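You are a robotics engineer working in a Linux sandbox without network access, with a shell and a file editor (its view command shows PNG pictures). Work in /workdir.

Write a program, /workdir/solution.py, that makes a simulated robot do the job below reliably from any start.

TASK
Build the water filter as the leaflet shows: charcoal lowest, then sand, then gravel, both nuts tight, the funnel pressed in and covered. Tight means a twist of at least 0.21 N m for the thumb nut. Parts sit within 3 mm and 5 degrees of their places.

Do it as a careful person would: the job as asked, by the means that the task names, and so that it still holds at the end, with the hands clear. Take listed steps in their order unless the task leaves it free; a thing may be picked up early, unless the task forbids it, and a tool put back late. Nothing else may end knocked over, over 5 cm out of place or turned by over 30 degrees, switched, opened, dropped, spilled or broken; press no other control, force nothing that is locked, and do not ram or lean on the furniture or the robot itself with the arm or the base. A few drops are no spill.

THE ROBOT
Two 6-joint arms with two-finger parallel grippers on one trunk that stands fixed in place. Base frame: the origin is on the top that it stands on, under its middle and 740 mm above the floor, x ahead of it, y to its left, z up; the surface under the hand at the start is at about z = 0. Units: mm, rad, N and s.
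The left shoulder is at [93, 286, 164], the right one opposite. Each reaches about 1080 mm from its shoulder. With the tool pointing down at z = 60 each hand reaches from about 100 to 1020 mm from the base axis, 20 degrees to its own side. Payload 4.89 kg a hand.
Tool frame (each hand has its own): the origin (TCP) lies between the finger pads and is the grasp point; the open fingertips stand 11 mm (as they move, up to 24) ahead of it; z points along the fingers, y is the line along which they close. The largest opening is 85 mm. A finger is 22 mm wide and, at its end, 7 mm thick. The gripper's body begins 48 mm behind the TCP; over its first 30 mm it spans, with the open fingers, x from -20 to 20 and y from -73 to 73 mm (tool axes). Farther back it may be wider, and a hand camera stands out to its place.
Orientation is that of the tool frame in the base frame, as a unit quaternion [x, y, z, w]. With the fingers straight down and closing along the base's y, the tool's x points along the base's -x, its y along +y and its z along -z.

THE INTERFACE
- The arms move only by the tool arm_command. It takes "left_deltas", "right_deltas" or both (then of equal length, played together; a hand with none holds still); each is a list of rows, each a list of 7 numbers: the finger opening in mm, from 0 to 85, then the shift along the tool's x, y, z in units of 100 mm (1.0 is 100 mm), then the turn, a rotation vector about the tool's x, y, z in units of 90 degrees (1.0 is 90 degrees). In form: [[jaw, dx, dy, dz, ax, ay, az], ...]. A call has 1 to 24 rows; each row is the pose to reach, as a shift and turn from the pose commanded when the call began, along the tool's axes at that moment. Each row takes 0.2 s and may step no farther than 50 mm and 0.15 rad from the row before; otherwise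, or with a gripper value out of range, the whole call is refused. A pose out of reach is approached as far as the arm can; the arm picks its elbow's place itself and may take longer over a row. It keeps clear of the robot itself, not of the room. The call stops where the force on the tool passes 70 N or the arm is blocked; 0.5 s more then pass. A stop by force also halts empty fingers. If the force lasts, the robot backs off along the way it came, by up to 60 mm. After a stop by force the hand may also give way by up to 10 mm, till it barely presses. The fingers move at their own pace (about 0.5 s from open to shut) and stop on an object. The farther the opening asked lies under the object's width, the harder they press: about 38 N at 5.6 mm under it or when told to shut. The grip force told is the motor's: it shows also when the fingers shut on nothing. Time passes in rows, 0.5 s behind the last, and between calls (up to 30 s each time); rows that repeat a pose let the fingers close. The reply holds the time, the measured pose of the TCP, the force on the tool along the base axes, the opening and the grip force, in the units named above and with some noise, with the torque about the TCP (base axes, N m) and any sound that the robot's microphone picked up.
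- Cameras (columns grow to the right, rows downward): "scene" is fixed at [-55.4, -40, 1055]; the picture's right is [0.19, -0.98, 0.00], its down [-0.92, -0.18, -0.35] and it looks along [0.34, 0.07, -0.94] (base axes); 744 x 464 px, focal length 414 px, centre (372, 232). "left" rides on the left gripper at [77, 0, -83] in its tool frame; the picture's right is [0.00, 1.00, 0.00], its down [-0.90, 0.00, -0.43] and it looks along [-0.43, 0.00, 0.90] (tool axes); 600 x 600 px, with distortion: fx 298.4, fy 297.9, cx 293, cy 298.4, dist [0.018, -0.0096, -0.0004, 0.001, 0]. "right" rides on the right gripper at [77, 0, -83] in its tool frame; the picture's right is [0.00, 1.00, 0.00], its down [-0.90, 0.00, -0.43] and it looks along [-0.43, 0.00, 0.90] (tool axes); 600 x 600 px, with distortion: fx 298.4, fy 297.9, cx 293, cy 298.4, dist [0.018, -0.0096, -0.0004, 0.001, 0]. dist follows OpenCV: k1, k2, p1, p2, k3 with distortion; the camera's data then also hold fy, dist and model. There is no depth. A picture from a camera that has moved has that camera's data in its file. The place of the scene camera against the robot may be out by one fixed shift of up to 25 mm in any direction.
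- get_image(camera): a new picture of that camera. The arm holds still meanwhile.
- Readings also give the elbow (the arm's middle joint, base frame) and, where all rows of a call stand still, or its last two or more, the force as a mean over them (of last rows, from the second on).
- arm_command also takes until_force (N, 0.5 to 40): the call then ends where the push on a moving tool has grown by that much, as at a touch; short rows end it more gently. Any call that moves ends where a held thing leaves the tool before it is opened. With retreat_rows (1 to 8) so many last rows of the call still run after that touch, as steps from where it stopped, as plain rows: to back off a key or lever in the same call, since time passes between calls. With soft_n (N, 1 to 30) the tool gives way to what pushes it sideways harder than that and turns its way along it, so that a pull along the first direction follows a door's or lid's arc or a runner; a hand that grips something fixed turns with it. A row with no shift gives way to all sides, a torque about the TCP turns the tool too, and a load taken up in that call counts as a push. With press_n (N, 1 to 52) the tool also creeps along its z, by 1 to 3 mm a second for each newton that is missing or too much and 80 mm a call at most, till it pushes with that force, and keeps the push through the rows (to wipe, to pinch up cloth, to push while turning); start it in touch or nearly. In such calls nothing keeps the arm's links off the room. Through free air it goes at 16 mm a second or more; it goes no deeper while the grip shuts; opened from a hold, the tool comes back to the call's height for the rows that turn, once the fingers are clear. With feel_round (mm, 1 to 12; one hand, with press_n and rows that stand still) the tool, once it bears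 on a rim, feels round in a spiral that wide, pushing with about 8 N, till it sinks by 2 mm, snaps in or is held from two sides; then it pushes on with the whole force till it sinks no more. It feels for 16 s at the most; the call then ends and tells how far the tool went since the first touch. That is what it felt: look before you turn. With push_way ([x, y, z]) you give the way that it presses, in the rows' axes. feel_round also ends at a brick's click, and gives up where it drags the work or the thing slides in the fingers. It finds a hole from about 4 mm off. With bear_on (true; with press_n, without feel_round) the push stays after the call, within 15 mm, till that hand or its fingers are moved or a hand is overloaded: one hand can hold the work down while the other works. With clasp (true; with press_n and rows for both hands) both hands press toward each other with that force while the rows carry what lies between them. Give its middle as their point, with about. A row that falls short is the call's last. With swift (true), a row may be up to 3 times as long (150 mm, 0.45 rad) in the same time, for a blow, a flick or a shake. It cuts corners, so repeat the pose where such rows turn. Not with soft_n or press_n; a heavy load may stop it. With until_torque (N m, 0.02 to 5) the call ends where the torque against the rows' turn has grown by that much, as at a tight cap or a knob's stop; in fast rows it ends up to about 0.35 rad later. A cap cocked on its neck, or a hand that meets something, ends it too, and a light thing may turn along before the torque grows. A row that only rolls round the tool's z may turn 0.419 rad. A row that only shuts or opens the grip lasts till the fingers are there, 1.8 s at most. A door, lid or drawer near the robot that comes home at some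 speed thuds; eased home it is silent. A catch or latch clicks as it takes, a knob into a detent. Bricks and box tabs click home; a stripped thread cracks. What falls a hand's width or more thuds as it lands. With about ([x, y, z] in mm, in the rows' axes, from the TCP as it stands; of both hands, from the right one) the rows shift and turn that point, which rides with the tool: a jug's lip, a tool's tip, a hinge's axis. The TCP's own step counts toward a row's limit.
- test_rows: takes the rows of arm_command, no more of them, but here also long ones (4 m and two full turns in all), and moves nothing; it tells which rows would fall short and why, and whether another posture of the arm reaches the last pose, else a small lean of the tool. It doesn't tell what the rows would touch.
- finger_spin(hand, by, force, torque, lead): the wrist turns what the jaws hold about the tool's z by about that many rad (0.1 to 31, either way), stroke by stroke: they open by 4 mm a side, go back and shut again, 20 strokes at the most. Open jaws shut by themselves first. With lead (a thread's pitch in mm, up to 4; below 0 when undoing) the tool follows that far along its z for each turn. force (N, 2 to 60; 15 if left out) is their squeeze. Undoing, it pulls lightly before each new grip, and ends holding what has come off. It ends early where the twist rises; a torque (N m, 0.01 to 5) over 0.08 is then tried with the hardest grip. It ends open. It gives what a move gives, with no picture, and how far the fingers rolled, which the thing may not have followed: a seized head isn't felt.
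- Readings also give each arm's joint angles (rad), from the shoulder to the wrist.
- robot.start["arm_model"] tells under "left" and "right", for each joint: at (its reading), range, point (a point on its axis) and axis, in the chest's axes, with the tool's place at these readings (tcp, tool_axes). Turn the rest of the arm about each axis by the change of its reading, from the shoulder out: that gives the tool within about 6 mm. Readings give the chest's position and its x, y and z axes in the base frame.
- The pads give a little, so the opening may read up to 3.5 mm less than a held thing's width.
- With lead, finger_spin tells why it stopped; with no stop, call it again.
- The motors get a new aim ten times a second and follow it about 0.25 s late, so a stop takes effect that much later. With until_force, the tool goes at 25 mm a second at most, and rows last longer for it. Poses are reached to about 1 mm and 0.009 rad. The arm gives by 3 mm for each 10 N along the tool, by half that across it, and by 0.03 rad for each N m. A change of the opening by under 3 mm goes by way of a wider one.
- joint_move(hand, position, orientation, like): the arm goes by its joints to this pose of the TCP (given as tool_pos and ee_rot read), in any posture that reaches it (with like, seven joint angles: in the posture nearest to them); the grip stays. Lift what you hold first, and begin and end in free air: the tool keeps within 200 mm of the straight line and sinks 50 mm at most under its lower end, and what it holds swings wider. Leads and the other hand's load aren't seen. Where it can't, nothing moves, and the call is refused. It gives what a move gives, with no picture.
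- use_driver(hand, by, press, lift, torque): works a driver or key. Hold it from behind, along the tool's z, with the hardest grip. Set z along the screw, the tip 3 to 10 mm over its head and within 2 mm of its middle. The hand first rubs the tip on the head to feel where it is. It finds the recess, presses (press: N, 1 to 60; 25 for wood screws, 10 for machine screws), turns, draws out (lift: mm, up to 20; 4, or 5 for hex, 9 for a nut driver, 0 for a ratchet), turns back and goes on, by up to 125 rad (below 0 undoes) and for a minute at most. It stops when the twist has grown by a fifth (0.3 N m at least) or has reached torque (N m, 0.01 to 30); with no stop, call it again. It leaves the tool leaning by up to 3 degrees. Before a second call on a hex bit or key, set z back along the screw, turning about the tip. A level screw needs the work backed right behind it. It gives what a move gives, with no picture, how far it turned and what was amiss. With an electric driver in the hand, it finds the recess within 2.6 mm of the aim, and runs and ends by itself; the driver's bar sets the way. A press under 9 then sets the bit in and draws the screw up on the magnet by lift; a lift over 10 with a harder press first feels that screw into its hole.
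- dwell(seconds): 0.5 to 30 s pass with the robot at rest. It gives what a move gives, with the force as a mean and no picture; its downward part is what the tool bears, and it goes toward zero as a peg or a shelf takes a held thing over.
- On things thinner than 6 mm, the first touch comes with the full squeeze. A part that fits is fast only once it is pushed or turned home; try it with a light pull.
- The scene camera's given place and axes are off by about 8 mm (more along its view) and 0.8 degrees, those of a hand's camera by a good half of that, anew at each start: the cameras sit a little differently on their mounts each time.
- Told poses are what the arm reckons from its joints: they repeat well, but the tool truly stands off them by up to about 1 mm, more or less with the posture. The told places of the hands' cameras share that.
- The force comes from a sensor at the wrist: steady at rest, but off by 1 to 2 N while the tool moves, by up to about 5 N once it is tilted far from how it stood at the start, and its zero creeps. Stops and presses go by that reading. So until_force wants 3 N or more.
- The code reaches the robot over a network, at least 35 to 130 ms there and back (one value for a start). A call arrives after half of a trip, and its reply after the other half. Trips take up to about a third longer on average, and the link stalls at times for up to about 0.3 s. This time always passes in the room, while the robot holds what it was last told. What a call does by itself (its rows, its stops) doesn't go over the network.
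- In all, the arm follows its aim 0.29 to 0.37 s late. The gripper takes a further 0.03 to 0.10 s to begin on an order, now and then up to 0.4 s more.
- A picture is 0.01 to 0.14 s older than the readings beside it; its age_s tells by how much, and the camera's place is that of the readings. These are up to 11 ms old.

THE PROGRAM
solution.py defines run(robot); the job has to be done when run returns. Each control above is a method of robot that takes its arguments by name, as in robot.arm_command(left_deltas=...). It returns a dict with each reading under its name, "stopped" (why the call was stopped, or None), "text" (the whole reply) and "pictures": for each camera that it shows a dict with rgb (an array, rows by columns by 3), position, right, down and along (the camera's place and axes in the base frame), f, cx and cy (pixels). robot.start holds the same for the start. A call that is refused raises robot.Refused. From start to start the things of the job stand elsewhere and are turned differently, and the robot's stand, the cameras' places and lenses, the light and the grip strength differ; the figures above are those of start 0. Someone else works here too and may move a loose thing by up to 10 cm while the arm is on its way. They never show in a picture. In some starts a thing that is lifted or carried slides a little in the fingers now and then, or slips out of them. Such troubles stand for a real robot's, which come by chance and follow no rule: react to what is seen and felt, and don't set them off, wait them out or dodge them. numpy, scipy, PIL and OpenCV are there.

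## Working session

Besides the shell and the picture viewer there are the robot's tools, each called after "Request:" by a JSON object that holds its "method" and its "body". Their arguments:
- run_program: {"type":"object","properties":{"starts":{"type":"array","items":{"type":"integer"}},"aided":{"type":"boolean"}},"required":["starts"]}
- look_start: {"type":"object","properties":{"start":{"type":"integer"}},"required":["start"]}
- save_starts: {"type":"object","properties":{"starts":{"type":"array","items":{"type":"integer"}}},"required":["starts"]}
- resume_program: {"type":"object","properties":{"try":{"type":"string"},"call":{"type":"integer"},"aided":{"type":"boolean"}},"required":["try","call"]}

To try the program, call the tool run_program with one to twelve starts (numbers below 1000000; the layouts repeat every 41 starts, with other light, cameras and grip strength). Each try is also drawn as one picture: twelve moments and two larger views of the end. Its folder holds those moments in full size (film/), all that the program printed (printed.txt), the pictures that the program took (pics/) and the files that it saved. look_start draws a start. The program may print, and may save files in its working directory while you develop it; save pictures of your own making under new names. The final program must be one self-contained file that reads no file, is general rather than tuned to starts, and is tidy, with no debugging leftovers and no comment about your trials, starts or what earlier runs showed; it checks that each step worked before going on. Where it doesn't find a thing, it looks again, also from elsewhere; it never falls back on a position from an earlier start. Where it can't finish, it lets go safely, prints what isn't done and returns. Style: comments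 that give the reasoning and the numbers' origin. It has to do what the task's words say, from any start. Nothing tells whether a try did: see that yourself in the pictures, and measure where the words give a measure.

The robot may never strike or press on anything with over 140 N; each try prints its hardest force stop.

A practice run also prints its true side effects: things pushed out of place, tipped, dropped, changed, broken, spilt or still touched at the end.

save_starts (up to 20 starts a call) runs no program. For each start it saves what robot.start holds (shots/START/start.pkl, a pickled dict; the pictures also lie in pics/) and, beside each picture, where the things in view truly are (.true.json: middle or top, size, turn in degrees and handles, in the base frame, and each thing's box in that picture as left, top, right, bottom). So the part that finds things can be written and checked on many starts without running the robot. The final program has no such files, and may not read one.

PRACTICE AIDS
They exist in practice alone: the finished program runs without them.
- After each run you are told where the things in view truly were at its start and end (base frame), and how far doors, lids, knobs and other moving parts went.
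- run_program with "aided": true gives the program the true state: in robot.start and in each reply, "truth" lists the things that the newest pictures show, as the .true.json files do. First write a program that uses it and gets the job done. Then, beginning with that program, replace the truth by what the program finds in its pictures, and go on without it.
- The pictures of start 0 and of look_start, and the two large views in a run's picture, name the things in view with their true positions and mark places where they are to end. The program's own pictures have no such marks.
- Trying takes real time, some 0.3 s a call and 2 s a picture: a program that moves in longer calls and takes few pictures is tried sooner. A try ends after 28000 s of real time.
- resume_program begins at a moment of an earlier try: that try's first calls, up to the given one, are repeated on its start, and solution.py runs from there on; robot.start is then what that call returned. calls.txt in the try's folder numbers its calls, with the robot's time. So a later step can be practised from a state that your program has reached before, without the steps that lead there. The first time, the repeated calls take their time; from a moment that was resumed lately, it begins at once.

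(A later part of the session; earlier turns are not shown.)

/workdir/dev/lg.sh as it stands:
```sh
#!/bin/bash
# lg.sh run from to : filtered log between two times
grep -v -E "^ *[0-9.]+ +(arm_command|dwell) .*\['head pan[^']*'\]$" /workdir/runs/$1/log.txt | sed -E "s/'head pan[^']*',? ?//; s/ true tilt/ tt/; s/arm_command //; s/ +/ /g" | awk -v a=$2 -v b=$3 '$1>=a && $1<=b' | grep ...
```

Request:
{"method": "run_program", "body": {"starts": [64,47,42,44,45,49,50,51,53,54,55,56], "aided": true}}

```text
start 64: the program ran to its end; ended at 1549 s after 844 calls; force stops 12, the hardest at 98 N; side effects: none; picture: runs/028_start64/film.png
truly, at the start (base frame, mm): filter stand middle [212.0, -109.0, 111.0], turned -90.0 degrees; steel cup middle [370.0, -116.0, 26.0], turned 170.0 degrees; spacer sleeve middle [295.0, 291.0, 59.0], turned -67.0 degrees; spacer sleeve middle [314.0, 245.0, 59.0], turned -67.0 degrees; spout plate middle [174.0, 255.0, 17.0], turned 115.0 degrees; top plate middle [112.0, -59.0, 10.0], turned -95.0 degrees; charcoal cartridge middle [490.0, -382.0, 22.0], turned 21.0 degrees; sand cartridge middle [347.0, 13.0, 22.0], turned -93.0 degrees; gravel cartridge middle [196.0, -242.0, 22.0], turned 116.0 degrees; thumb nut middle [310.0, -363.0, 8.0], turned -140.0 degrees; funnel middle [322.0, 133.0, 31.0], turned -45.0 degrees; leaflet middle [514.0, -110.0, 133.0], turned -90.0 degrees; red fuse middle [297.0, -490.0, 23.0], turned -90.0 degrees; blue fuse middle [297.0, -526.0, 23.0], turned -90.0 degrees; battery cell middle [217.0, -490.0, 38.0], turned -90.0 degrees; yellow fuse middle [297.0, -562.0, 23.0], turned -90.0 degrees
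truly, at the end (base frame, mm): filter stand middle [212.0, -109.0, 111.0], turned -90.0 degrees; steel cup middle [212.0, -110.0, 38.0], turned 173.0 degrees; spacer sleeve middle [295.0, 291.0, 59.0], turned -67.0 degrees; spacer sleeve middle [314.0, 245.0, 59.0], turned -67.0 degrees; spout plate middle [174.0, 255.0, 17.0], turned 115.0 degrees; top plate middle [112.0, -59.0, 10.0], turned -95.0 degrees; charcoal cartridge middle [490.0, -382.0, 22.0], turned 21.0 degrees; sand cartridge middle [347.0, 13.0, 22.0], turned -93.0 degrees; gravel cartridge middle [196.0, -242.0, 22.0], turned 116.0 degrees; funnel lid middle [18.0, -267.0, 14.0], turned 68.0 degrees; thumb nut middle [310.0, -363.0, 8.0], turned -140.0 degrees; thumb nut middle [155.0, -355.0, 8.0], turned -11.0 degrees; funnel middle [322.0, 133.0, 31.0], turned -45.0 degrees
145 cup: the fingers did not get hold of it
319 spout plate: stopped in row 11 (right hand): the force on the tool passed its limit at 70 N (the readings are from after the stop); the commanded pose is now the measured one
430 spout plate: stopped in row 11 (right hand): the force on the tool passed its limit at 98 N (the readings are from after the stop); the commanded pose is now the measured one
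543 spout plate: stopped in row 11 (right hand): the force on the tool passed its limit at 70 N (the readings are from after the stop); the commanded pose is now the measured one
655 spout plate: stopped in row 11 (right hand): the force on the tool passed its limit at 70 N (the readings are from after the stop); the commanded pose is now the measured one
765 spout plate: stopped in row 11 (right hand): the force on the tool passed its limit at 70 N (the readings are from after the stop); the commanded pose is now the measured one
876 spout plate: stopped in row 11 (right hand): the force on the tool passed its limit at 70 N (the readings are from after the stop); the commanded pose is now the measured one
987 spout plate: stopped in row 11 (right hand): the force on the tool passed its limit at 70 N (the readings are from after the stop); the commanded pose is now the measured one
1098 spout plate: stopped in row 11 (right hand): the force on the tool passed its limit at 73 N (the readings are from after the stop); the commanded pose is now the measured one
1208 spout plate: stopped in row 11 (right hand): the force on the tool passed its limit at 70 N (the readings are from after the stop); the commanded pose is now the measured one
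1318 spout plate: stopped in row 11 (right hand): the force on the tool passed its limit at 71 N (the readings are from after the stop); the commanded pose is now the measured one
1428 spout plate: stopped in row 11 (right hand): the force on the tool passed its limit at 70 N (the readings are from after the stop); the commanded pose is now the measured one
1540 spout plate: stopped in row 12 (right hand): the force on the tool passed its limit at 70 N (the readings are from after the stop); the commanded pose is now the measured one
1549 Not done: spout plate, charcoal, sand, gravel, first sleeve, second sleeve, top plate, first nut, second nut, funnel, lid

start 47: the program ran to its end; ended at 1328 s after 532 calls; force stops 0; side effects: none; picture: runs/028_start47/film.png
truly, at the start (base frame, mm): filter stand middle [320.0, 19.0, 111.0], turned 90.0 degrees; steel cup middle [156.0, -6.0, 26.0], turned 161.0 degrees; spacer sleeve middle [325.0, 333.0, 59.0], turned -90.0 degrees; spacer sleeve middle [325.0, 283.0, 59.0], turned -90.0 degrees; spout plate middle [148.0, 141.0, 12.0], turned 45.0 degrees; top plate middle [245.0, 264.0, 27.0], turned -90.0 degrees; charcoal cartridge middle [294.0, -201.0, 22.0], turned -5.0 degrees; sand cartridge middle [162.0, -134.0, 22.0], turned -63.0 degrees; gravel cartridge middle [269.0, -313.0, 22.0], turned -8.0 degrees; funnel lid middle [69.0, -223.0, 14.0], turned -61.0 degrees; thumb nut middle [409.0, -15.0, 8.0], turned 32.0 degrees; thumb nut middle [346.0, -302.0, 8.0], turned -5.0 degrees; funnel middle [421.0, 346.0, 26.0], turned 163.0 degrees; leaflet middle [549.0, -15.0, 133.0], turned -91.0 degrees; red fuse middle [347.0, -390.0, 23.0], turned -90.0 degrees; blue fuse middle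 [347.0, -426.0, 23.0], turned -90.0 degrees
truly, at the end (base frame, mm): filter stand middle [320.0, 19.0, 111.0], turned 90.0 degrees; steel cup middle [320.0, 19.0, 38.0], turned 146.0 degrees; spacer sleeve middle [320.0, 74.0, 142.0], turned 164.0 degrees; spacer sleeve middle [320.0, -38.0, 142.0], turned -112.0 degrees; spout plate middle [320.0, 18.0, 83.0], turned -90.0 degrees; top plate middle [320.0, 19.0, 206.0], turned -90.0 degrees; charcoal cartridge middle [320.0, 18.0, 109.0], turned 28.0 degrees; sand cartridge middle [320.0, 18.0, 145.0], turned -63.0 degrees; gravel cartridge middle [320.0, 18.0, 181.0], turned -99.0 degrees; funnel lid middle [321.0, 19.0, 264.0], turned -18.0 degrees; thumb nut middle [320.0, 75.0, 212.0], turned 56.0 degrees; thumb nut middle [320.0, -37.0, 212.0], turned 21.0 degrees; funnel middle [320.0, 19.0, 232.0], turned -160.0 degrees
1088 funnel: it left the fingers
1328 The filter is built.

start 42: the program ran to its end; ended at 1328 s after 533 calls; force stops 0; side effects: none; picture: runs/028_start42/film.png
truly, at the start (base frame, mm): filter stand middle [345.0, 20.0, 111.0], turned -90.0 degrees; steel cup middle [260.0, -111.0, 26.0], turned -87.0 degrees; spacer sleeve middle [379.0, 341.0, 59.0], turned -80.0 degrees; spacer sleeve middle [388.0, 291.0, 59.0], turned -80.0 degrees; spout plate middle [114.0, 133.0, 12.0], turned -1.0 degrees; top plate middle [200.0, 345.0, 13.0], turned 18.0 degrees; charcoal cartridge middle [370.0, -129.0, 22.0], turned 120.0 degrees; sand cartridge middle [218.0, 33.0, 22.0], turned 100.0 degrees; gravel cartridge middle [167.0, -56.0, 22.0], turned 68.0 degrees; funnel lid middle [129.0, -153.0, 14.0], turned 106.0 degrees; thumb nut middle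 [441.0, -103.0, 8.0], turned 108.0 degrees; thumb nut middle [473.0, -3.0, 8.0], turned 50.0 degrees; funnel middle [239.0, 253.0, 31.0], turned 23.0 degrees; leaflet middle [614.0, 21.0, 133.0], turned -92.0 degrees; parts holder middle [308.0, 257.0, 14.0], turned -80.0 degrees; red fuse middle [397.0, -390.0, 23.0], turned -90.0 degrees
truly, at the end (base frame, mm): filter stand middle [344.0, 19.0, 111.0], turned -90.0 degrees; steel cup middle [344.0, 18.0, 38.0], turned -72.0 degrees; spacer sleeve middle [345.0, 75.0, 142.0], turned -21.0 degrees; spacer sleeve middle [344.0, -37.0, 142.0], turned 157.0 degrees; spout plate middle [345.0, 19.0, 83.0], turned -90.0 degrees; top plate middle [344.0, 19.0, 206.0], turned -90.0 degrees; charcoal cartridge middle [345.0, 18.0, 109.0], turned 136.0 degrees; sand cartridge middle [344.0, 18.0, 145.0], turned 85.0 degrees; gravel cartridge middle [344.0, 18.0, 181.0], turned 53.0 degrees; funnel lid middle [345.0, 18.0, 264.0], turned 105.0 degrees; thumb nut middle [344.0, -37.0, 212.0], turned 94.0 degrees; thumb nut middle [345.0, 75.0, 212.0], turned 64.0 degrees; funnel middle [344.0, 19.0, 232.0], turned -22.0 degrees
534 top plate: it left the fingers
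1328 The filter is built.

start 44: the program ran to its end; ended at 1312 s after 498 calls; force stops 0; side effects: none; picture: runs/028_start44/film.png
truly, at the start (base frame, mm): filter stand middle [332.0, 78.0, 111.0], turned 85.0 degrees; steel cup middle [155.0, 47.0, 26.0], turned 6.0 degrees; spacer sleeve middle [395.0, 365.0, 59.0], turned -90.0 degrees; spacer sleeve middle [395.0, 315.0, 59.0], turned -90.0 degrees; spout plate middle [142.0, 290.0, 12.0], turned 158.0 degrees; top plate middle [258.0, 415.0, 12.0], turned 1.0 degrees; charcoal cartridge middle [325.0, -90.0, 22.0], turned 115.0 degrees; sand cartridge middle [140.0, 134.0, 22.0], turned -69.0 degrees; gravel cartridge middle [135.0, -204.0, 22.0], turned 7.0 degrees; funnel lid middle [385.0, -214.0, 14.0], turned -61.0 degrees; thumb nut middle [228.0, 2.0, 8.0], turned 120.0 degrees; thumb nut middle [309.0, -234.0, 8.0], turned -121.0 degrees; funnel middle [466.0, 344.0, 26.0], turned 72.0 degrees; leaflet middle [556.0, 51.0, 133.0], turned -87.0 degrees; parts holder middle [310.0, 295.0, 14.0], turned -90.0 degrees; red fuse middle [347.0, -340.0, 23.0], turned -90.0 degrees
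truly, at the end (base frame, mm): filter stand middle [331.0, 78.0, 111.0], turned 85.0 degrees; steel cup middle [332.0, 76.0, 38.0], turned -15.0 degrees; spacer sleeve middle [327.0, 21.0, 142.0], turned -178.0 degrees; spacer sleeve middle [337.0, 133.0, 142.0], turned -5.0 degrees; spout plate middle [332.0, 77.0, 83.0], turned 85.0 degrees; top plate middle [332.0, 77.0, 206.0], turned 85.0 degrees; charcoal cartridge middle [331.0, 77.0, 109.0], turned 125.0 degrees; sand cartridge middle [332.0, 76.0, 145.0], turned -90.0 degrees; gravel cartridge middle [332.0, 77.0, 181.0], turned 31.0 degrees; funnel lid middle [333.0, 77.0, 264.0], turned -50.0 degrees; thumb nut middle [336.0, 133.0, 212.0], turned 136.0 degrees; thumb nut middle [327.0, 22.0, 212.0], turned 85.0 degrees; funnel middle [332.0, 77.0, 232.0], turned 52.0 degrees
1312 The filter is built.

start 45: the program ran to its end; ended at 1127 s after 460 calls; force stops 0; side effects: none; picture: runs/028_start45/film.png
truly, at the start (base frame, mm): filter stand middle [278.0, 22.0, 111.0], turned -90.0 degrees; steel cup middle [118.0, -41.0, 26.0], turned 160.0 degrees; spacer sleeve middle [352.0, 323.0, 59.0], turned -98.0 degrees; spacer sleeve middle [345.0, 274.0, 59.0], turned -98.0 degrees; spout plate middle [175.0, 301.0, 20.0], turned 60.0 degrees; top plate middle [256.0, 247.0, 27.0], turned -77.0 degrees; charcoal cartridge middle [496.0, -295.0, 22.0], turned 80.0 degrees; sand cartridge middle [383.0, -34.0, 22.0], turned -50.0 degrees; gravel cartridge middle [376.0, -142.0, 22.0], turned -66.0 degrees; funnel lid middle [180.0, -168.0, 14.0], turned 119.0 degrees; thumb nut middle [389.0, -233.0, 8.0], turned 53.0 degrees; thumb nut middle [110.0, -214.0, 8.0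], turned -179.0 degrees; funnel middle [521.0, 352.0, 26.0], turned 175.0 degrees; leaflet middle [566.0, 20.0, 133.0], turned -90.0 degrees; red fuse middle [347.0, -390.0, 23.0], turned -90.0 degrees; blue fuse middle [347.0, -426.0, 23.0], turned -90.0 degrees
truly, at the end (base frame, mm): filter stand middle [277.0, 22.0, 111.0], turned -89.0 degrees; steel cup middle [277.0, 21.0, 38.0], turned 161.0 degrees; spacer sleeve middle [278.0, -34.0, 142.0], turned -127.0 degrees; spout plate middle [277.0, 22.0, 83.0], turned -89.0 degrees; top plate middle [277.0, 22.0, 206.0], turned -89.0 degrees; charcoal cartridge middle [276.0, 22.0, 109.0], turned 126.0 degrees; sand cartridge middle [277.0, 22.0, 145.0], turned -35.0 degrees; gravel cartridge middle [276.0, 22.0, 181.0], turned -50.0 degrees; funnel lid middle [276.0, 22.0, 264.0], turned 135.0 degrees; thumb nut middle [278.0, -34.0, 212.0], turned 42.0 degrees; thumb nut middle [276.0, 78.0, 212.0], turned -175.0 degrees; funnel middle [277.0, 22.0, 232.0], turned 116.0 degrees
208 spout plate: it left the fingers
1127 The filter is built.

start 49: the program ran to its end; ended at 1031 s after 421 calls; force stops 0; side effects: none; picture: runs/028_start49/film.png
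truly, at the start (base frame, mm): filter stand middle [349.0, -13.0, 111.0], turned 136.0 degrees; steel cup middle [443.0, -190.0, 26.0], turned 14.0 degrees; spacer sleeve middle [388.0, 302.0, 59.0], turned -94.0 degrees; spacer sleeve middle [385.0, 252.0, 59.0], turned -94.0 degrees; spout plate middle [119.0, 139.0, 12.0], turned 33.0 degrees; top plate middle [320.0, 216.0, 27.0], turned 92.0 degrees; charcoal cartridge middle [241.0, -217.0, 22.0], turned 32.0 degrees; sand cartridge middle [200.0, 25.0, 22.0], turned -39.0 degrees; gravel cartridge middle [597.0, -300.0, 22.0], turned -44.0 degrees; funnel lid middle [425.0, -318.0, 14.0], turned 2.0 degrees; thumb nut middle [481.0, -83.0, 8.0], turned -57.0 degrees; thumb nut middle [263.0, -147.0, 8.0], turned 7.0 degrees; funnel middle [467.0, 404.0, 26.0], turned -126.0 degrees; leaflet middle [614.0, -10.0, 133.0], turned -90.0 degrees; parts holder middle [299.0, 237.0, 14.0], turned -94.0 degrees; red fuse middle [397.0, -390.0, 23.0], turned -90.0 degrees
truly, at the end (base frame, mm): filter stand middle [348.0, -14.0, 111.0], turned 136.0 degrees; steel cup middle [348.0, -14.0, 38.0], turned 0.0 degrees; spacer sleeve middle [308.0, 25.0, 142.0], turned -169.0 degrees; spacer sleeve middle [388.0, -53.0, 142.0], turned -172.0 degrees; spout plate middle [348.0, -14.0, 83.0], turned -43.0 degrees; top plate middle [348.0, -14.0, 206.0], turned 136.0 degrees; charcoal cartridge middle [348.0, -14.0, 109.0], turned 18.0 degrees; sand cartridge middle [348.0, -15.0, 145.0], turned -99.0 degrees; gravel cartridge middle [347.0, -15.0, 181.0], turned -11.0 degrees; funnel lid middle [348.0, -14.0, 264.0], turned 48.0 degrees; thumb nut middle [388.0, -53.0, 212.0], turned -56.0 degrees; thumb nut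 middle [308.0, 25.0, 212.0], turned -5.0 degrees; funnel middle [348.0, -14.0, 232.0], turned 175.0 degrees
1031 The filter is built.

start 50: the program ran to its end; ended at 1756 s after 773 calls; force stops 0; side effects: none; picture: runs/028_start50/film.png
truly, at the start (base frame, mm): filter stand middle [344.0, 24.0, 111.0], turned -87.0 degrees; steel cup middle [242.0, -186.0, 26.0], turned 110.0 degrees; spacer sleeve middle [333.0, 356.0, 59.0], turned -83.0 degrees; spacer sleeve middle [339.0, 306.0, 59.0], turned -83.0 degrees; spout plate middle [543.0, 320.0, 12.0], turned 53.0 degrees; top plate middle [267.0, 379.0, 19.0], turned 90.0 degrees; charcoal cartridge middle [513.0, -288.0, 22.0], turned -143.0 degrees; sand cartridge middle [352.0, -193.0, 22.0], turned 122.0 degrees; gravel cartridge middle [297.0, -291.0, 22.0], turned 176.0 degrees; funnel lid middle [381.0, -277.0, 14.0], turned -87.0 degrees; thumb nut middle [339.0, -98.0, 8.0], turned -101.0 degrees; funnel middle [154.0, 261.0, 31.0], turned 62.0 degrees; leaflet middle [588.0, -16.0, 133.0], turned -88.0 degrees; red fuse middle [397.0, -390.0, 23.0], turned -90.0 degrees; blue fuse middle [397.0, -426.0, 23.0], turned -90.0 degrees; parts holder middle [258.0, 276.0, 14.0], turned -83.0 degrees
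truly, at the end (base frame, mm): filter stand middle [341.0, 25.0, 111.0], turned -85.0 degrees; steel cup middle [340.0, 25.0, 38.0], turned 130.0 degrees; spacer sleeve middle [336.0, 80.0, 142.0], turned -92.0 degrees; spacer sleeve middle [345.0, -31.0, 142.0], turned 147.0 degrees; spout plate middle [340.0, 24.0, 83.0], turned 95.0 degrees; top plate middle [340.0, 25.0, 206.0], turned 95.0 degrees; charcoal cartridge middle [340.0, 24.0, 109.0], turned -123.0 degrees; sand cartridge middle [340.0, 24.0, 145.0], turned 142.0 degrees; gravel cartridge middle [340.0, 25.0, 181.0], turned -93.0 degrees; funnel lid middle [341.0, 25.0, 264.0], turned -33.0 degrees; thumb nut middle [336.0, 81.0, 212.0], turned -21.0 degrees; thumb nut middle [346.0, -31.0, 212.0], turned 104.0 degrees; funnel middle [340.0, 25.0, 232.0], turned 22.0 degrees
204 spout plate: it left the fingers
353 spout plate: it left the fingers
584 sand: it left the fingers
1756 The filter is built.

start 51: the program ran to its end; ended at 1507 s after 657 calls; force stops 0; side effects: none; picture: runs/028_start51/film.png
truly, at the start (base frame, mm): filter stand middle [390.0, 65.0, 111.0], turned -2.0 degrees; steel cup middle [405.0, -78.0, 26.0], turned 144.0 degrees; spacer sleeve middle [389.0, 367.0, 59.0], turned -112.0 degrees; spacer sleeve middle [370.0, 320.0, 59.0], turned -112.0 degrees; spout plate middle [231.0, 279.0, 17.0], turned 6.0 degrees; top plate middle [166.0, 99.0, 10.0], turned 35.0 degrees; charcoal cartridge middle [286.0, -164.0, 22.0], turned -69.0 degrees; sand cartridge middle [316.0, -75.0, 22.0], turned -28.0 degrees; gravel cartridge middle [159.0, -208.0, 22.0], turned 178.0 degrees; funnel lid middle [159.0, -56.0, 14.0], turned 55.0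 degrees; thumb nut middle [509.0, -288.0, 8.0], turned 162.0 degrees; thumb nut middle [242.0, 80.0, 8.0], turned 177.0 degrees; funnel middle [327.0, 400.0, 31.0], turned 92.0 degrees; leaflet middle [610.0, 60.0, 133.0], turned -91.0 degrees; red fuse middle [397.0, -340.0, 23.0], turned -90.0 degrees
truly, at the end (base frame, mm): filter stand middle [389.0, 65.0, 111.0], turned -2.0 degrees; steel cup middle [389.0, 65.0, 38.0], turned 157.0 degrees; spacer sleeve middle [334.0, 67.0, 142.0], turned -84.0 degrees; spout plate middle [389.0, 64.0, 83.0], turned -2.0 degrees; top plate middle [389.0, 65.0, 206.0], turned -2.0 degrees; charcoal cartridge middle [389.0, 64.0, 109.0], turned -58.0 degrees; sand cartridge middle [389.0, 64.0, 145.0], turned -15.0 degrees; funnel lid middle [389.0, 65.0, 264.0], turned 83.0 degrees; thumb nut middle [445.0, 63.0, 212.0], turned -158.0 degrees; thumb nut middle [333.0, 67.0, 212.0], turned 159.0 degrees; funnel middle [389.0, 65.0, 232.0], turned -180.0 degrees
735 second nut: it left the fingers
858 second nut: it left the fingers
1508 The filter is built.

start 53: the program ran to its end; ended at 1237 s after 503 calls; force stops 0; side effects: none; picture: runs/028_start53/film.png
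truly, at the start (base frame, mm): filter stand middle [325.0, -151.0, 111.0], turned 17.0 degrees; steel cup middle [101.0, -217.0, 26.0], turned 121.0 degrees; spacer sleeve middle [422.0, 261.0, 59.0], turned -83.0 degrees; spacer sleeve middle [428.0, 211.0, 59.0], turned -83.0 degrees; spout plate middle [320.0, 258.0, 17.0], turned 3.0 degrees; top plate middle [406.0, 98.0, 19.0], turned -170.0 degrees; charcoal cartridge middle [137.0, -38.0, 22.0], turned 150.0 degrees; sand cartridge middle [391.0, -408.0, 22.0], turned 171.0 degrees; gravel cartridge middle [260.0, -319.0, 22.0], turned 3.0 degrees; funnel lid middle [179.0, -330.0, 14.0], turned -104.0 degrees; thumb nut middle [497.0, -452.0, 8.0], turned -94.0 degrees; thumb nut middle [320.0, -16.0, 8.0], turned -111.0 degrees; funnel middle [232.0, 15.0, 26.0], turned -1.0 degrees; red fuse middle [397.0, -490.0, 23.0], turned -90.0 degrees; blue fuse middle [397.0, -526.0, 23.0], turned -90.0 degrees; yellow fuse middle [397.0, -562.0, 23.0], turned -90.0 degrees
truly, at the end (base frame, mm): filter stand middle [325.0, -152.0, 111.0], turned 18.0 degrees; steel cup middle [323.0, -151.0, 38.0], turned 168.0 degrees; spacer sleeve middle [378.0, -135.0, 142.0], turned -110.0 degrees; spacer sleeve middle [272.0, -168.0, 142.0], turned 98.0 degrees; spout plate middle [324.0, -152.0, 83.0], turned 18.0 degrees; top plate middle [325.0, -152.0, 206.0], turned -163.0 degrees; charcoal cartridge middle [324.0, -153.0, 109.0], turned -176.0 degrees; sand cartridge middle [325.0, -153.0, 145.0], turned -111.0 degrees; gravel cartridge middle [325.0, -152.0, 181.0], turned 37.0 degrees; funnel lid middle [324.0, -152.0, 264.0], turned 77.0 degrees; thumb nut middle [271.0, -168.0, 212.0], turned -74.0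 degrees; thumb nut middle [378.0, -135.0, 212.0], turned -122.0 degrees; funnel middle [325.0, -152.0, 232.0], turned -13.0 degrees
346 gravel: it is not where it was
1237 The filter is built.

start 54: the program ran to its end; ended at 1255 s after 517 calls; force stops 0; side effects: none; picture: runs/028_start54/film.png
truly, at the start (base frame, mm): filter stand middle [372.0, 14.0, 111.0], turned -21.0 degrees; steel cup middle [98.0, -245.0, 26.0], turned 21.0 degrees; spacer sleeve middle [368.0, 303.0, 59.0], turned -104.0 degrees; spacer sleeve middle [357.0, 255.0, 59.0], turned -104.0 degrees; spout plate middle [138.0, 258.0, 13.0], turned -101.0 degrees; top plate middle [307.0, 322.0, 21.0], turned 64.0 degrees; charcoal cartridge middle [310.0, -187.0, 22.0], turned 53.0 degrees; sand cartridge middle [421.0, -188.0, 22.0], turned -140.0 degrees; gravel cartridge middle [153.0, 38.0, 22.0], turned -97.0 degrees; funnel lid middle [224.0, -314.0, 14.0], turned 171.0 degrees; thumb nut middle [331.0, -93.0, 8.0], turned 96.0 degrees; thumb nut middle [414.0, -285.0, 8.0], turned 68.0 degrees; funnel middle [494.0, 323.0, 26.0], turned -175.0 degrees; leaflet middle [612.0, 29.0, 133.0], turned -89.0 degrees; red fuse middle [397.0, -390.0, 23.0], turned -90.0 degrees; blue fuse middle [397.0, -426.0, 23.0], turned -90.0 degrees
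truly, at the end (base frame, mm): filter stand middle [372.0, 14.0, 111.0], turned -21.0 degrees; steel cup middle [371.0, 15.0, 38.0], turned 31.0 degrees; spacer sleeve middle [320.0, 33.0, 142.0], turned -148.0 degrees; spout plate middle [372.0, 13.0, 83.0], turned 160.0 degrees; top plate middle [372.0, 13.0, 206.0], turned -21.0 degrees; charcoal cartridge middle [372.0, 13.0, 109.0], turned 62.0 degrees; sand cartridge middle [373.0, 12.0, 145.0], turned -130.0 degrees; gravel cartridge middle [373.0, 13.0, 181.0], turned -132.0 degrees; funnel lid middle [372.0, 13.0, 264.0], turned -165.0 degrees; thumb nut middle [319.0, 33.0, 212.0], turned 66.0 degrees; thumb nut middle [424.0, -6.0, 212.0], turned 70.0 degrees; funnel middle [372.0, 13.0, 232.0], turned 149.0 degrees
1255 The filter is built.

start 55: the program ran to its end; ended at 1482 s after 801 calls; force stops 0; side effects: none; picture: runs/028_start55/film.png
truly, at the start (base frame, mm): filter stand middle [388.0, -71.0, 111.0], turned -86.0 degrees; steel cup middle [265.0, -332.0, 26.0], turned -56.0 degrees; spacer sleeve middle [362.0, 232.0, 59.0], turned -102.0 degrees; spacer sleeve middle [352.0, 183.0, 59.0], turned -102.0 degrees; spout plate middle [253.0, 30.0, 12.0], turned -120.0 degrees; top plate middle [212.0, 269.0, 21.0], turned -122.0 degrees; charcoal cartridge middle [364.0, -341.0, 22.0], turned 168.0 degrees; sand cartridge middle [271.0, -89.0, 22.0], turned -3.0 degrees; gravel cartridge middle [151.0, -227.0, 22.0], turned 2.0 degrees; funnel lid middle [425.0, -224.0, 14.0], turned 160.0 degrees; thumb nut middle [341.0, -199.0, 8.0], turned 9.0 degrees; thumb nut middle [466.0, -378.0, 8.0], turned 175.0 degrees; funnel middle [460.0, 219.0, 26.0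], turned 129.0 degrees; leaflet middle [599.0, -105.0, 133.0], turned -89.0 degrees; red fuse middle [397.0, -490.0, 23.0], turned -90.0 degrees; blue fuse middle [397.0, -526.0, 23.0], turned -90.0 degrees
truly, at the end (base frame, mm): filter stand middle [387.0, -72.0, 111.0], turned -86.0 degrees; steel cup middle [386.0, -71.0, 38.0], turned -37.0 degrees; spacer sleeve middle [383.0, -15.0, 142.0], turned -37.0 degrees; spacer sleeve middle [390.0, -128.0, 142.0], turned -155.0 degrees; spout plate middle [386.0, -72.0, 83.0], turned -86.0 degrees; top plate middle [386.0, -71.0, 206.0], turned 93.0 degrees; charcoal cartridge middle [386.0, -71.0, 110.0], turned -128.0 degrees; sand cartridge middle [386.0, -71.0, 146.0], turned 0.0 degrees; gravel cartridge middle [386.0, -71.0, 182.0], turned 36.0 degrees; funnel lid middle [425.0, -224.0, 14.0], turned 160.0 degrees; thumb nut middle [238.0, 14.0, 8.0], turned -180.0 degrees; thumb nut middle [466.0, -378.0, 8.0], turned 175.0 degrees; funnel middle [460.0, 219.0, 26.0], turned 129.0 degrees
598 top plate: it left the fingers
785 first nut: it left the fingers
1196 first nut: it left the fingers
1464 first nut: it left the fingers
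1482 Not done: first nut, second nut, funnel, lid

start 56: the program ran to its end; ended at 1123 s after 439 calls; force stops 0; side effects: none; picture: runs/028_start56/film.png
truly, at the start (base frame, mm): filter stand middle [401.0, 39.0, 111.0], turned -34.0 degrees; steel cup middle [115.0, -104.0, 26.0], turned -110.0 degrees; spacer sleeve middle [435.0, 310.0, 59.0], turned -91.0 degrees; spacer sleeve middle [434.0, 260.0, 59.0], turned -91.0 degrees; spout plate middle [167.0, 151.0, 12.0], turned 26.0 degrees; top plate middle [321.0, 325.0, 20.0], turned -140.0 degrees; charcoal cartridge middle [222.0, -66.0, 22.0], turned -9.0 degrees; sand cartridge middle [341.0, -284.0, 22.0], turned -122.0 degrees; gravel cartridge middle [439.0, -183.0, 22.0], turned -97.0 degrees; funnel lid middle [459.0, -272.0, 14.0], turned 147.0 degrees; thumb nut middle [301.0, -100.0, 8.0], turned 87.0 degrees; thumb nut middle [466.0, -96.0, 8.0], turned -7.0 degrees; funnel middle [323.0, 190.0, 32.0], turned 169.0 degrees; leaflet middle [614.0, -10.0, 133.0], turned -90.0 degrees; red fuse middle [397.0, -390.0, 23.0], turned -90.0 degrees; blue fuse middle [397.0, -426.0, 23.0], turned -90.0 degrees
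truly, at the end (base frame, mm): filter stand middle [400.0, 37.0, 111.0], turned -34.0 degrees; steel cup middle [401.0, 37.0, 38.0], turned -154.0 degrees; spacer sleeve middle [447.0, 5.0, 142.0], turned -147.0 degrees; spacer sleeve middle [355.0, 69.0, 142.0], turned 99.0 degrees; spout plate middle [400.0, 37.0, 83.0], turned -34.0 degrees; top plate middle [400.0, 36.0, 206.0], turned 146.0 degrees; charcoal cartridge middle [400.0, 37.0, 109.0], turned -44.0 degrees; sand cartridge middle [400.0, 37.0, 145.0], turned -112.0 degrees; gravel cartridge middle [400.0, 37.0, 181.0], turned -101.0 degrees; funnel lid middle [401.0, 36.0, 264.0], turned 158.0 degrees; thumb nut middle [354.0, 69.0, 212.0], turned -73.0 degrees; thumb nut middle [447.0, 6.0, 212.0], turned -18.0 degrees; funnel middle [400.0, 36.0, 232.0], turned 150.0 degrees
1123 The filter is built.
```

```bash
cd /workdir; dev/lg.sh 028_start64 90 432 190 | grep -v "^ *[0-9.]* *\(sand\|top pl\|funnel\|first\|second\|charc\|gravel\|lid\) [0-9ns]" | head -60; echo; grep -h weight runs/028_start4[2459]/log.txt | awk '{printf "%s%s ", ($2=="lifted,"?"L":""),$NF} END{print ""}'
```

```text
 94.7 calibrate cpu 42 [array([-1.8, 0.3, -2.2]), array([-1. , -1.9, -9.4])]
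 94.7 stand 0.75 at [ 212.5 -109.7 111.7] tilt 0.1 | err [ 0.5 -0.7 0.7] tt 0 dyaw 0.5
 94.7 stock cpu 72 stand 0.75 at [ 212.5 -109.7 111.5] tilt 0.0 | err [ 0.5 -0.7 0.5] tt 0 dyaw 0.5
 94.7 top plate 0.81 at [112.1 -60.1 9.3] tilt 0.4 | err [ 0.1 -1.1 -0.7] tt 0 dyaw 0.5
 94.7 charcoal 0.69 at [ 490.9 -382.3 21.4] tilt 0.0 | err [ 0.9 -0.3 -0.6] tt 0
 94.7 spout plate 0.75 at [172.9 253.9 16. ] tilt 3.6 | err [-1.1 -1.1 -1. ] tt 4 dyaw -0.2
 94.7 cup 0.70 at [ 370.2 -116.5 26. ] tilt 0.0 | err [ 0.2 -0.5 0. ] tt 0
 94.7 grasp:cup pic 12
 94.7 grip right w 54 spin 30 lean 0 tool lean 0 risk 0.0 prospect 26 bite 26.0 cpu 0.5 
 137.1 hover cup 0.64 at [ 370.6 -116.1 26. ] tilt 0.0 | err [ 0.6 -0.1 0. ] tt 0 moved [-0.5 0.2 -0. ] [ 0. 0. -0.]
 141.7 {'until_force': 4} [370.3, -116.1, 68.2] F [-0.2, -0.1, 1.0] w 68.0 ['stopped in row 13 (right hand): TOUCH']
 145.2 PRINT cup: the fingers did not get hold of it
 145.2 survey:cup pic 13
 228.0 stand 0.75 at [ 212.5 -109.7 111.8] tilt 0.1 | err [ 0.5 -0.7 0.8] tt 0 dyaw 0.5
 228.0 cands cup [(0.87, [333.0, -62.0, 26.0], 0)]
 228.0 stock cpu 14 stand 0.75 at [ 212.5 -109.7 111.5] tilt 0.0 | err [ 0.5 -0.7 0.5] tt 0 dyaw 0.5
 228.0 cup 0.67 at [332.5 -61.6 26. ] tilt 0.0 | err [ 0.5 -0.6 0. ] tt 0
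 228.0 grasp:cup pic 25
 228.0 grip left w 54 spin -60 lean 0 tool lean 0 risk 0.0 prospect 26 bite 26.0 cpu 0.8 
 256.3 hover cup 0.56 at [331.9 -61.5 26. ] tilt 0.0 | err [-0.1 -0.5 0. ] tt 0 moved [ 0.4 -0.4 -0. ] [ 0. -0. -0.]
 264.4 shut 53.5 32.5 [332.2 -61.5 46.4] F [-0.5 -0.4 1.3]
 266.6 lifted, weight 1.2
 266.6 insert:cup pic 26
 266.6 route 298 to [ 212.5 -109.7 297.5] cpu 0.1
 271.6 load cup 0.47 at [ 212.6 -110.1 276.8] tilt 0.2 | err [-0.4 -1.1 -0.2] tt 0 moved [ 0.6 -0.7 0. ] [ 0. -0. 0.]
 271.6 slid? cup 0.50 at [ 212.9 -110.1 275.6] tilt 0.8 | err [-0.1 -1.1 -1.4] tt 0 moved [-0.2 0.2 1.2] [ 0. 0.6 -0. ]
 271.6 stand 0.70 at [ 211.8 -109.5 111.7] tilt 0.1 | err [-0.2 -0.5 0.7] tt 0 dyaw 0.5
 271.6 weight 1.2
 284.9 load cup 0.56 at [ 211.9 -109.9 52.6] tilt 0.2 | err [-0.1 -0.9 -0.4] tt 0 moved [0. 0.2 0. ] [ 0. -0. -0.]
 284.9 slid? cup 0.59 at [ 212.3 -110.5 51. ] tilt 0.5 | err [ 0.3 -1.5 -2. ] tt 0 moved [-0.7 -0.2 1.6] [0. 0.3 0. ]
 284.9 stand 0.66 at [ 211.8 -109.6 110.9] tilt 0.0 | err [-0.2 -0.6 -0.1] tt 0 dyaw 0.5
 284.9 weight 1.0
 289.1 {'until_force': 4} [212.8, -110.3, 58.5] F [1.3, 0.2, 1.2] w 53.5 ['stopped in row 7 (left hand): TOUCH']
 289.1 lower True height 0.5
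 291.8 inspect:cup pic 28
 293.0 stand 0.65 at [ 211.8 -109.3 110.8] tilt 0.0 | err [-0.2 -0.3 -0.2] tt 0 dyaw 0.5
 293.0 off [ 0. -0.9 -0.9] cup 0.69 at [ 211.8 -110.2 36.4] tilt 1.2 | err [-0.2 -0.2 -1.6] tt 0
 293.0 grasp:spout plate pic 29
 293.0 grip right w 24 spin -45 lean 0 tool lean 4 risk 0.0 prospect 26 bite 5.6 cpu 0.5 
 318.7 {} [599.7, -504.6, 388.9] F [-0.2, 0.5, -0.1] w 37.6 ['stopped in row 11 (right hand): the force on the tool passed its limit at 70 N (the readings are from after the stop)']
 318.7 PRINT spout plate: stopped in row 11 (right hand): the force on the tool passed its limit at 70 N (the readings are from after the stop); the commanded pose is now the measured one
 318.7 survey:spout plate pic 29
 405.3 stand 0.70 at [ 212.6 -109.8 111.5] tilt 0.2 | err [ 0.6 -0.8 0.5] tt 0 dyaw 0.6
 405.3 stock cpu 5 stand 0.70 at [ 212.6 -109.8 111.5] tilt 0.0 | err [ 0.6 -0.8 0.5] tt 0 dyaw 0.6
 405.3 spout plate 0.74 at [172.7 253.8 15.7] tilt 3.5 | err [-1.3 -1.2 -1.3] tt 4 dyaw -0.2
 405.3 grasp:spout plate pic 41
 405.3 grip right w 24 spin -45 lean 0 tool lean 4 risk 0.0 prospect 26 bite 5.6 cpu 0.4 
 429.8 {} [600.6, -500.4, 390.7] F [-1.2, -1.2, 0.1] w 38.3 ['stopped in row 11 (right hand): the force on the tool passed its limit at 98 N (the readings are from after the stop)']
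 429.8 PRINT spout plate: stopped in row 11 (right hand): the force on the tool passed its limit at 98 N (the readings are from after the stop); the commanded pose is now the measured one
 429.8 survey:spout plate pic 41

L0.2 0.1 0.8 L1.2 1.4 0.5 L1.6 1.1 1.3 L1.2 2.6 1.2 L0.9 1.0 0.4 L1.1 0.6 0.6 L0.9 0.6 0.2 L7.6 L7.3 0.3 1.1 0.5 L0.9 L2.0 1.8 1.7 L1.1 0.3 0.1 L0.9 -0.2 -0.4 L0.9 0.9 0.8 L1.3 1.7 1.2 L2.5 L1.5 1.7 0.7 L1.3 1.1 0.9 L1.2 1.2 0.9 L1.6 1.7 0.9 L1.2 0.6 0.2 L0.1 0.4 0.1 L1.6 1.0 1.3 L1.6 1.4 0.4 L0.3 0.5 -0.4 L0.9 0.1 0.3 L1.1 0.6 0.2 L0.3 0.6 0.1 L1.2 1.1 0.7 L0.9 0.5 0.6 L1.4 1.2 1.0 L1.8 1.6 1.3 L1.4 1.0 0.7 L0.6 0.6 0.5 L0.9 1.1 0.6 L0.7 0.6 0.3 L0.6 1.0 0.2 L0.5 0.3 0.1 L1.0 0.1 0.2 L0.8 1.0 0.6 L1.3 0.9 0.7 L1.4 0.8 0.9 L1.8 1.6 1.1 L1.4 1.2 1.1 L0.8 0.5 0.3 L1.2 0.7 0.6 L1.0 0.6 0.7 L1.1 0.9 0.7 L1.4 1.4 0.8 L1.2 -0.1 0.3 L0.2 -0.1 -0.3 
```

```bash
cd /workdir; dev/lg.sh 028_start55 760 1490 170 | grep -v " stand \|slid?\|weight\|route" | head -120
```

```text
 769.6 hover first nut 0.64 at [ 340.5 -198.5 7.5] tilt 0.0 | err [-0.5 0.5 -0.5] tt 0 moved [-0.4 -0.5 0. ] [-0. 0. -0.]
 777.2 shut 29.6 24.4 [ 341. -198.5 28.2] F [ 0.3 -0.7 0.7]
 779.5 insert:first nut pic 59
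 783.8 {} [381.9, -16.0, 278.5] F [0.0, -0.6, -0.1] w 19.9 ['heard: thud', 'stopped in row 14 (right hand): the held thing left the tool']
 784.9 PRINT first nut: it left the fingers
 784.9 survey:first nut pic 59
 865.0 cands first nut [(0.83, [351.0, -205.0, 8.0], 0)]
 865.0 first nut 0.63 at [ 351.5 -204.5 7.5] tilt 0.0 | err [-0.5 0.5 -0.5] tt 180
 865.0 grasp:first nut pic 71
 865.0 grip right w 30 spin 15 lean 0 tool lean 0 risk 0.0 prospect 26 bite 11.0 cpu 1.0 
 892.0 hover first nut 0.44 at [ 350.8 -204.7 7.5] tilt 0.0 | err [-1.2 0.3 -0.5] tt 180 moved [0.7 0. 0. ] [ 0. 0. -0.]
 900.4 shut 29.2 27.7 [ 350.7 -204.9 27.6] F [ 0.2 -0.6 0.5]
 902.5 insert:first nut pic 72
 908.5 load first nut 0.15 at [383.8 -12.1 256.9] tilt 0.4 | err [-1.2 -0.1 -0.1] tt 180 moved [-0.3 0.7 0. ] [ 0. -0. -0.]
 908.5 set_down:first nut pic 73
 908.5 next right w 30 spin 30 lean 0 tool lean 0 risk 0.0 prospect 26 bite 11.0 cpu 1.1 [270. 0.]
 921.1 {'until_force': 4} [269.0, -1.8, 28.7] F [-0.1, -0.5, 0.6] w 29.2 ['stopped in row 14 (right hand): TOUCH']
 923.7 grasp:first nut pic 73
 923.7 grip right w 30 spin 30 lean 0 tool lean 0 risk 0.0 prospect 26 bite 11.0 cpu 1.2 
 929.2 hover first nut 0.42 at [266.9 -2.3 7.5] tilt 0.0 | err [-1.1 -0.3 -0.5] tt 180 moved [3.8 0.6 0. ] [-0. 0. -0.]
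 936.8 shut 30.0 23.9 [266.4 -2.9 28.4] F [-0.1 -0.6 1.2]
 939.0 insert:first nut pic 74
 944.0 load first nut 0.23 at [381.1 -13.9 258.7] tilt 0.5 | err [-2.9 -0.9 0.7] tt 180 moved [ 0.6 1.3 -0. ] [-0. -0. -0.]
 944.0 set_down:first nut pic 75
 944.0 next right w 30 spin 45 lean 0 tool lean 0 risk 0.0 prospect 26 bite 11.0 cpu 1.1 [270. 0.]
 956.7 {'until_force': 4} [268.8, -2.6, 28.4] F [-0.3, -0.7, 1.3] w 30.0 ['stopped in row 14 (right hand): TOUCH']
 959.2 grasp:first nut pic 75
 959.2 grip right w 30 spin 45 lean 0 tool lean 0 risk 0.0 prospect 26 bite 11.0 cpu 1.1 
 964.1 hover first nut 0.45 at [267. -2.7 7.5] tilt 0.0 | err [-2. 0.3 -0.5] tt 180 moved [4. 0.1 0. ] [-0. 0. -0.]
 971.6 shut 29.2 22.9 [267.5 -3.2 28.9] F [-0.3 -1.3 0.8]
 973.9 insert:first nut pic 76
 978.9 load first nut 0.24 at [381.9 -14.1 259. ] tilt 0.5 | err [-2.1 -1.1 1. ] tt 180 moved [ 1.2 0.7 -0. ] [-0. -0. 0.]
 978.9 set_down:first nut pic 77
 978.9 next right w 30 spin 45 lean 0 tool lean 0 risk 0.0 prospect 26 bite 11.0 cpu 1.1 [270. 0.]
 990.9 {'until_force': 4} [269.2, -2.1, 29.8] F [0.3, -1.3, 0.5] w 29.2 ['stopped in row 14 (right hand): TOUCH']
 993.5 grasp:first nut pic 77
 993.5 grip right w 30 spin 45 lean 0 tool lean 0 risk 0.0 prospect 26 bite 11.0 cpu 1.0 
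 998.6 hover first nut 0.43 at [267.3 -2.8 7.5] tilt 0.0 | err [-1.7 0.2 -0.5] tt 180 moved [ 3.9 -0.2 0. ] [-0. 0. -0.]
1006.2 shut 29.2 21.8 [267.5 -3.5 27.8] F [-0.2 -1. 0.4]
1008.6 insert:first nut pic 78
1013.5 load first nut 0.17 at [382.7 -12.8 258.5] tilt 0.6 | err [-1.3 0.2 -0.5] tt 180 moved [-1. 0.7 -0. ] [ 0. -0. -0.]
1013.5 set_down:first nut pic 79
1013.5 next right w 30 spin 45 lean 0 tool lean 0 risk 0.0 prospect 26 bite 11.0 cpu 1.0 [270. 0.]
1025.0 {'until_force': 4} [269.2, -2.2, 32.1] F [0.7, -0.4, 1.2] w 28.8 ['stopped in row 12 (right hand): TOUCH']
1027.6 grasp:first nut pic 79
1027.6 grip right w 30 spin 45 lean 0 tool lean 0 risk 0.0 prospect 26 bite 11.0 cpu 1.0 
1032.7 hover first nut 0.44 at [268. -2. 7.5] tilt 0.0 | err [-1. -0. -0.5] tt 180 moved [2.9 0. 0. ] [-0. 0. -0.]
1040.2 shut 28.8 24.7 [267.5 -2.7 27.9] F [-0.2 -1. 0.7]
1042.5 insert:first nut pic 80
1047.5 load first nut 0.17 at [382.4 -13.1 258.6] tilt 0.4 | err [-1.6 -0.1 -0.4] tt 180 moved [-0.7 0.8 -0. ] [ 0. -0. -0.]
1047.5 set_down:first nut pic 81
1047.5 next right w 30 spin 45 lean 0 tool lean 0 risk 0.0 prospect 26 bite 11.0 cpu 1.1 [270. 0.]
1059.6 {'until_force': 4} [268.5, -2.9, 28.8] F [-0.3, -0.6, 0.9] w 28.8 ['stopped in row 14 (right hand): TOUCH']
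1062.1 grasp:first nut pic 81
1062.1 grip right w 30 spin 45 lean 0 tool lean 0 risk 0.0 prospect 26 bite 11.0 cpu 1.1 
1067.5 hover first nut 0.42 at [267.4 -2.9 7.5] tilt 0.0 | err [-1.6 0.1 -0.5] tt 180 moved [ 3.9 -0.2 0. ] [-0. 0. -0.]
1075.1 shut 28.8 22.0 [266.8 -3.1 28.7] F [ 0.2 -1.2 0.2]
1077.4 insert:first nut pic 82
1082.4 load first nut 0.17 at [382.2 -13. 258.9] tilt 0.6 | err [-0.8 -0. 0.9] tt 180 moved [-0.3 0.3 -0. ] [0. 0. 0.]
1082.4 set_down:first nut pic 83
1082.4 next right w 30 spin 45 lean 0 tool lean 0 risk 0.0 prospect 26 bite 11.0 cpu 1.1 [270. 0.]
1094.6 {'until_force': 4} [269.7, -2.5, 29.6] F [0.4, -1.3, 0.9] w 28.8 ['stopped in row 14 (right hand): TOUCH']
1097.2 grasp:first nut pic 83
1097.2 grip right w 30 spin 45 lean 0 tool lean 0 risk 0.0 prospect 26 bite 11.0 cpu 1.4 
1102.7 hover first nut 0.43 at [268.1 -3. 7.5] tilt 0.0 moved [ 3.5 -0.8 0. ] [-0. 0. 0.]
1110.5 shut 28.8 22.1 [268.3 -3.2 28.3] F [ 0.2 -1.5 1. ]
1112.8 insert:first nut pic 84
1117.9 load first nut 0.17 at [382.7 -13.3 258. ] tilt 0.5 | err [-1.3 0.7 1. ] tt 180 moved [-0.2 0.8 -0. ] [-0. -0. -0.]
1117.9 set_down:first nut pic 85
1117.9 next right w 30 spin 45 lean 0 tool lean 0 risk 0.0 prospect 26 bite 11.0 cpu 1.2 [270. 0.]
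1130.5 {'until_force': 4} [269.5, -1.7, 29.7] F [0.0, -0.7, 0.6] w 28.8 ['stopped in row 14 (right hand): TOUCH']
1133.0 grasp:first nut pic 85
1133.0 grip right w 30 spin 45 lean 0 tool lean 0 risk 0.0 prospect 26 bite 11.0 cpu 1.3 
1138.7 hover first nut 0.43 at [267. -2.8 7.5] tilt 0.0 | err [-2. 0.2 -0.5] tt 180 moved [4.1 0.1 0. ] [-0. 0. -0.]
1146.3 shut 28.8 22.2 [267. -3.3 28. ] F [-0.2 -0.7 0.6]
1148.6 insert:first nut pic 86
1153.7 load first nut 0.17 at [382.4 -13.2 258.4] tilt 0.6 | err [-0.6 0.8 -0.6] tt 180 moved [-0.7 0.7 -0. ] [-0. -0. -0.]
1153.7 set_down:first nut pic 87
1153.7 next right w 30 spin 45 lean 0 tool lean 0 risk 0.0 prospect 26 bite 11.0 cpu 1.2 [270. 0.]
1166.2 {'until_force': 4} [268.6, -1.8, 28.5] F [-0.1, -0.8, 0.8] w 28.8 ['stopped in row 14 (right hand): TOUCH']
1168.7 grasp:first nut pic 87
1168.7 grip right w 30 spin 45 lean 0 tool lean 0 risk 0.0 prospect 26 bite 11.0 cpu 1.3 
1174.4 hover first nut 0.44 at [267.4 -1.9 7.5] tilt 0.0 moved [3.2 0.5 0. ] [-0. 0. -0.]
1182.0 shut 28.8 22.4 [266.6 -2.2 27.6] F [ 0.5 -0.9 0.4]
1184.3 insert:first nut pic 88
1189.5 load first nut 0.22 at [381.5 -12.9 258.5] tilt 0.5 | err [-1.5 -0.9 -0.5] tt 180 moved [ 0.2 0.6 -0. ] [-0. -0. -0.]
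1189.5 set_down:first nut pic 89
1189.5 next right w 30 spin 45 lean 0 tool lean 0 risk 0.0 prospect 26 bite 11.0 cpu 1.2 [270. 0.]
1195.1 {} [294.6, 2.4, 235.9] F [0.2, -1.0, 0.3] w 20.4 ['heard: thud', 'stopped in row 8 (right hand): the held thing left the tool']
1196.2 PRINT first nut: it left the fingers
1196.2 survey:first nut pic 89
1274.0 cands first nut [(0.78, [111.0, 69.0, 8.0], 180)]
1274.0 first nut 0.58 at [111. 68.6 7.5] tilt 180.0 | err [-1. 1.6 -0.5] tt 180
1274.0 grasp:first nut pic 101
1274.0 grip left w 30 spin 75 lean 120 tool lean 60 risk 0.0 prospect -6 bite 10.6 cpu 1.4 
1297.0 hover first nut 0.65 at [111.7 68.7 7.5] tilt 180.0 | err [-0.3 1.7 -0.5] tt 180 moved [-0. 0.7 -0. ] [0. 0. 0.]
1304.8 shut 29.6 24.1 [115.7 53.4 22.9] F [ 3.8 -1.6 -0.6]
1306.9 insert:first nut pic 102
1306.9 set_down:first nut pic 102
1306.9 next left w 30 spin 60 lean 60 tool lean 33 risk 1.4 prospect 0 bite 12.7 cpu 1.3 [270. -0.]
1321.3 {'until_force': 4} [259.2, -10.2, 31.2] F [0.9, -1.2, 0.2] w 29.2 ['stopped in row 9 (left hand): TOUCH']
1323.8 survey:first nut pic 102
1407.3 cands first nut [(0.67, [272.0, -1.0, 15.0], 90)]
1407.3 first nut 0.47 at [271.5 -1.2 15. ] tilt 90.0 | err [-0.5 0.8 0. ] tt 90
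1407.3 grasp:first nut pic 114
1407.3 grip left w 30 spin 60 lean 60 tool lean 33 risk 1.4 prospect 0 bite 12.7 cpu 1.2 
1446.6 hover first nut 0.62 at [271.7 -0.7 15. ] tilt 90.0 | err [-0.3 1.3 0. ] tt 90 moved [ 0.4 -0.2 -0.3] [-1.1 0.6 -1.9]
1454.4 shut 28.8 21.8 [276.8 10.2 33.4] F [-1.8 -0.1 0.6]
1456.5 insert:first nut pic 115
1456.5 set_down:first nut pic 115
1456.5 next left w 30 spin 150 lean 0 tool lean 0 risk 0.0 prospect 26 bite 11.0 cpu 1.2 [270. 0.]
1462.7 {} [250.7, 47.5, 70.9] F [0.9, -0.9, 0.0] w 20.4 ['stopped in row 18 (left hand): the held thing left the tool']
1463.8 PRINT first nut: it left the fingers
1482.5 PRINT Not done: first nut, second nut, funnel, lid
1482.5 end
```

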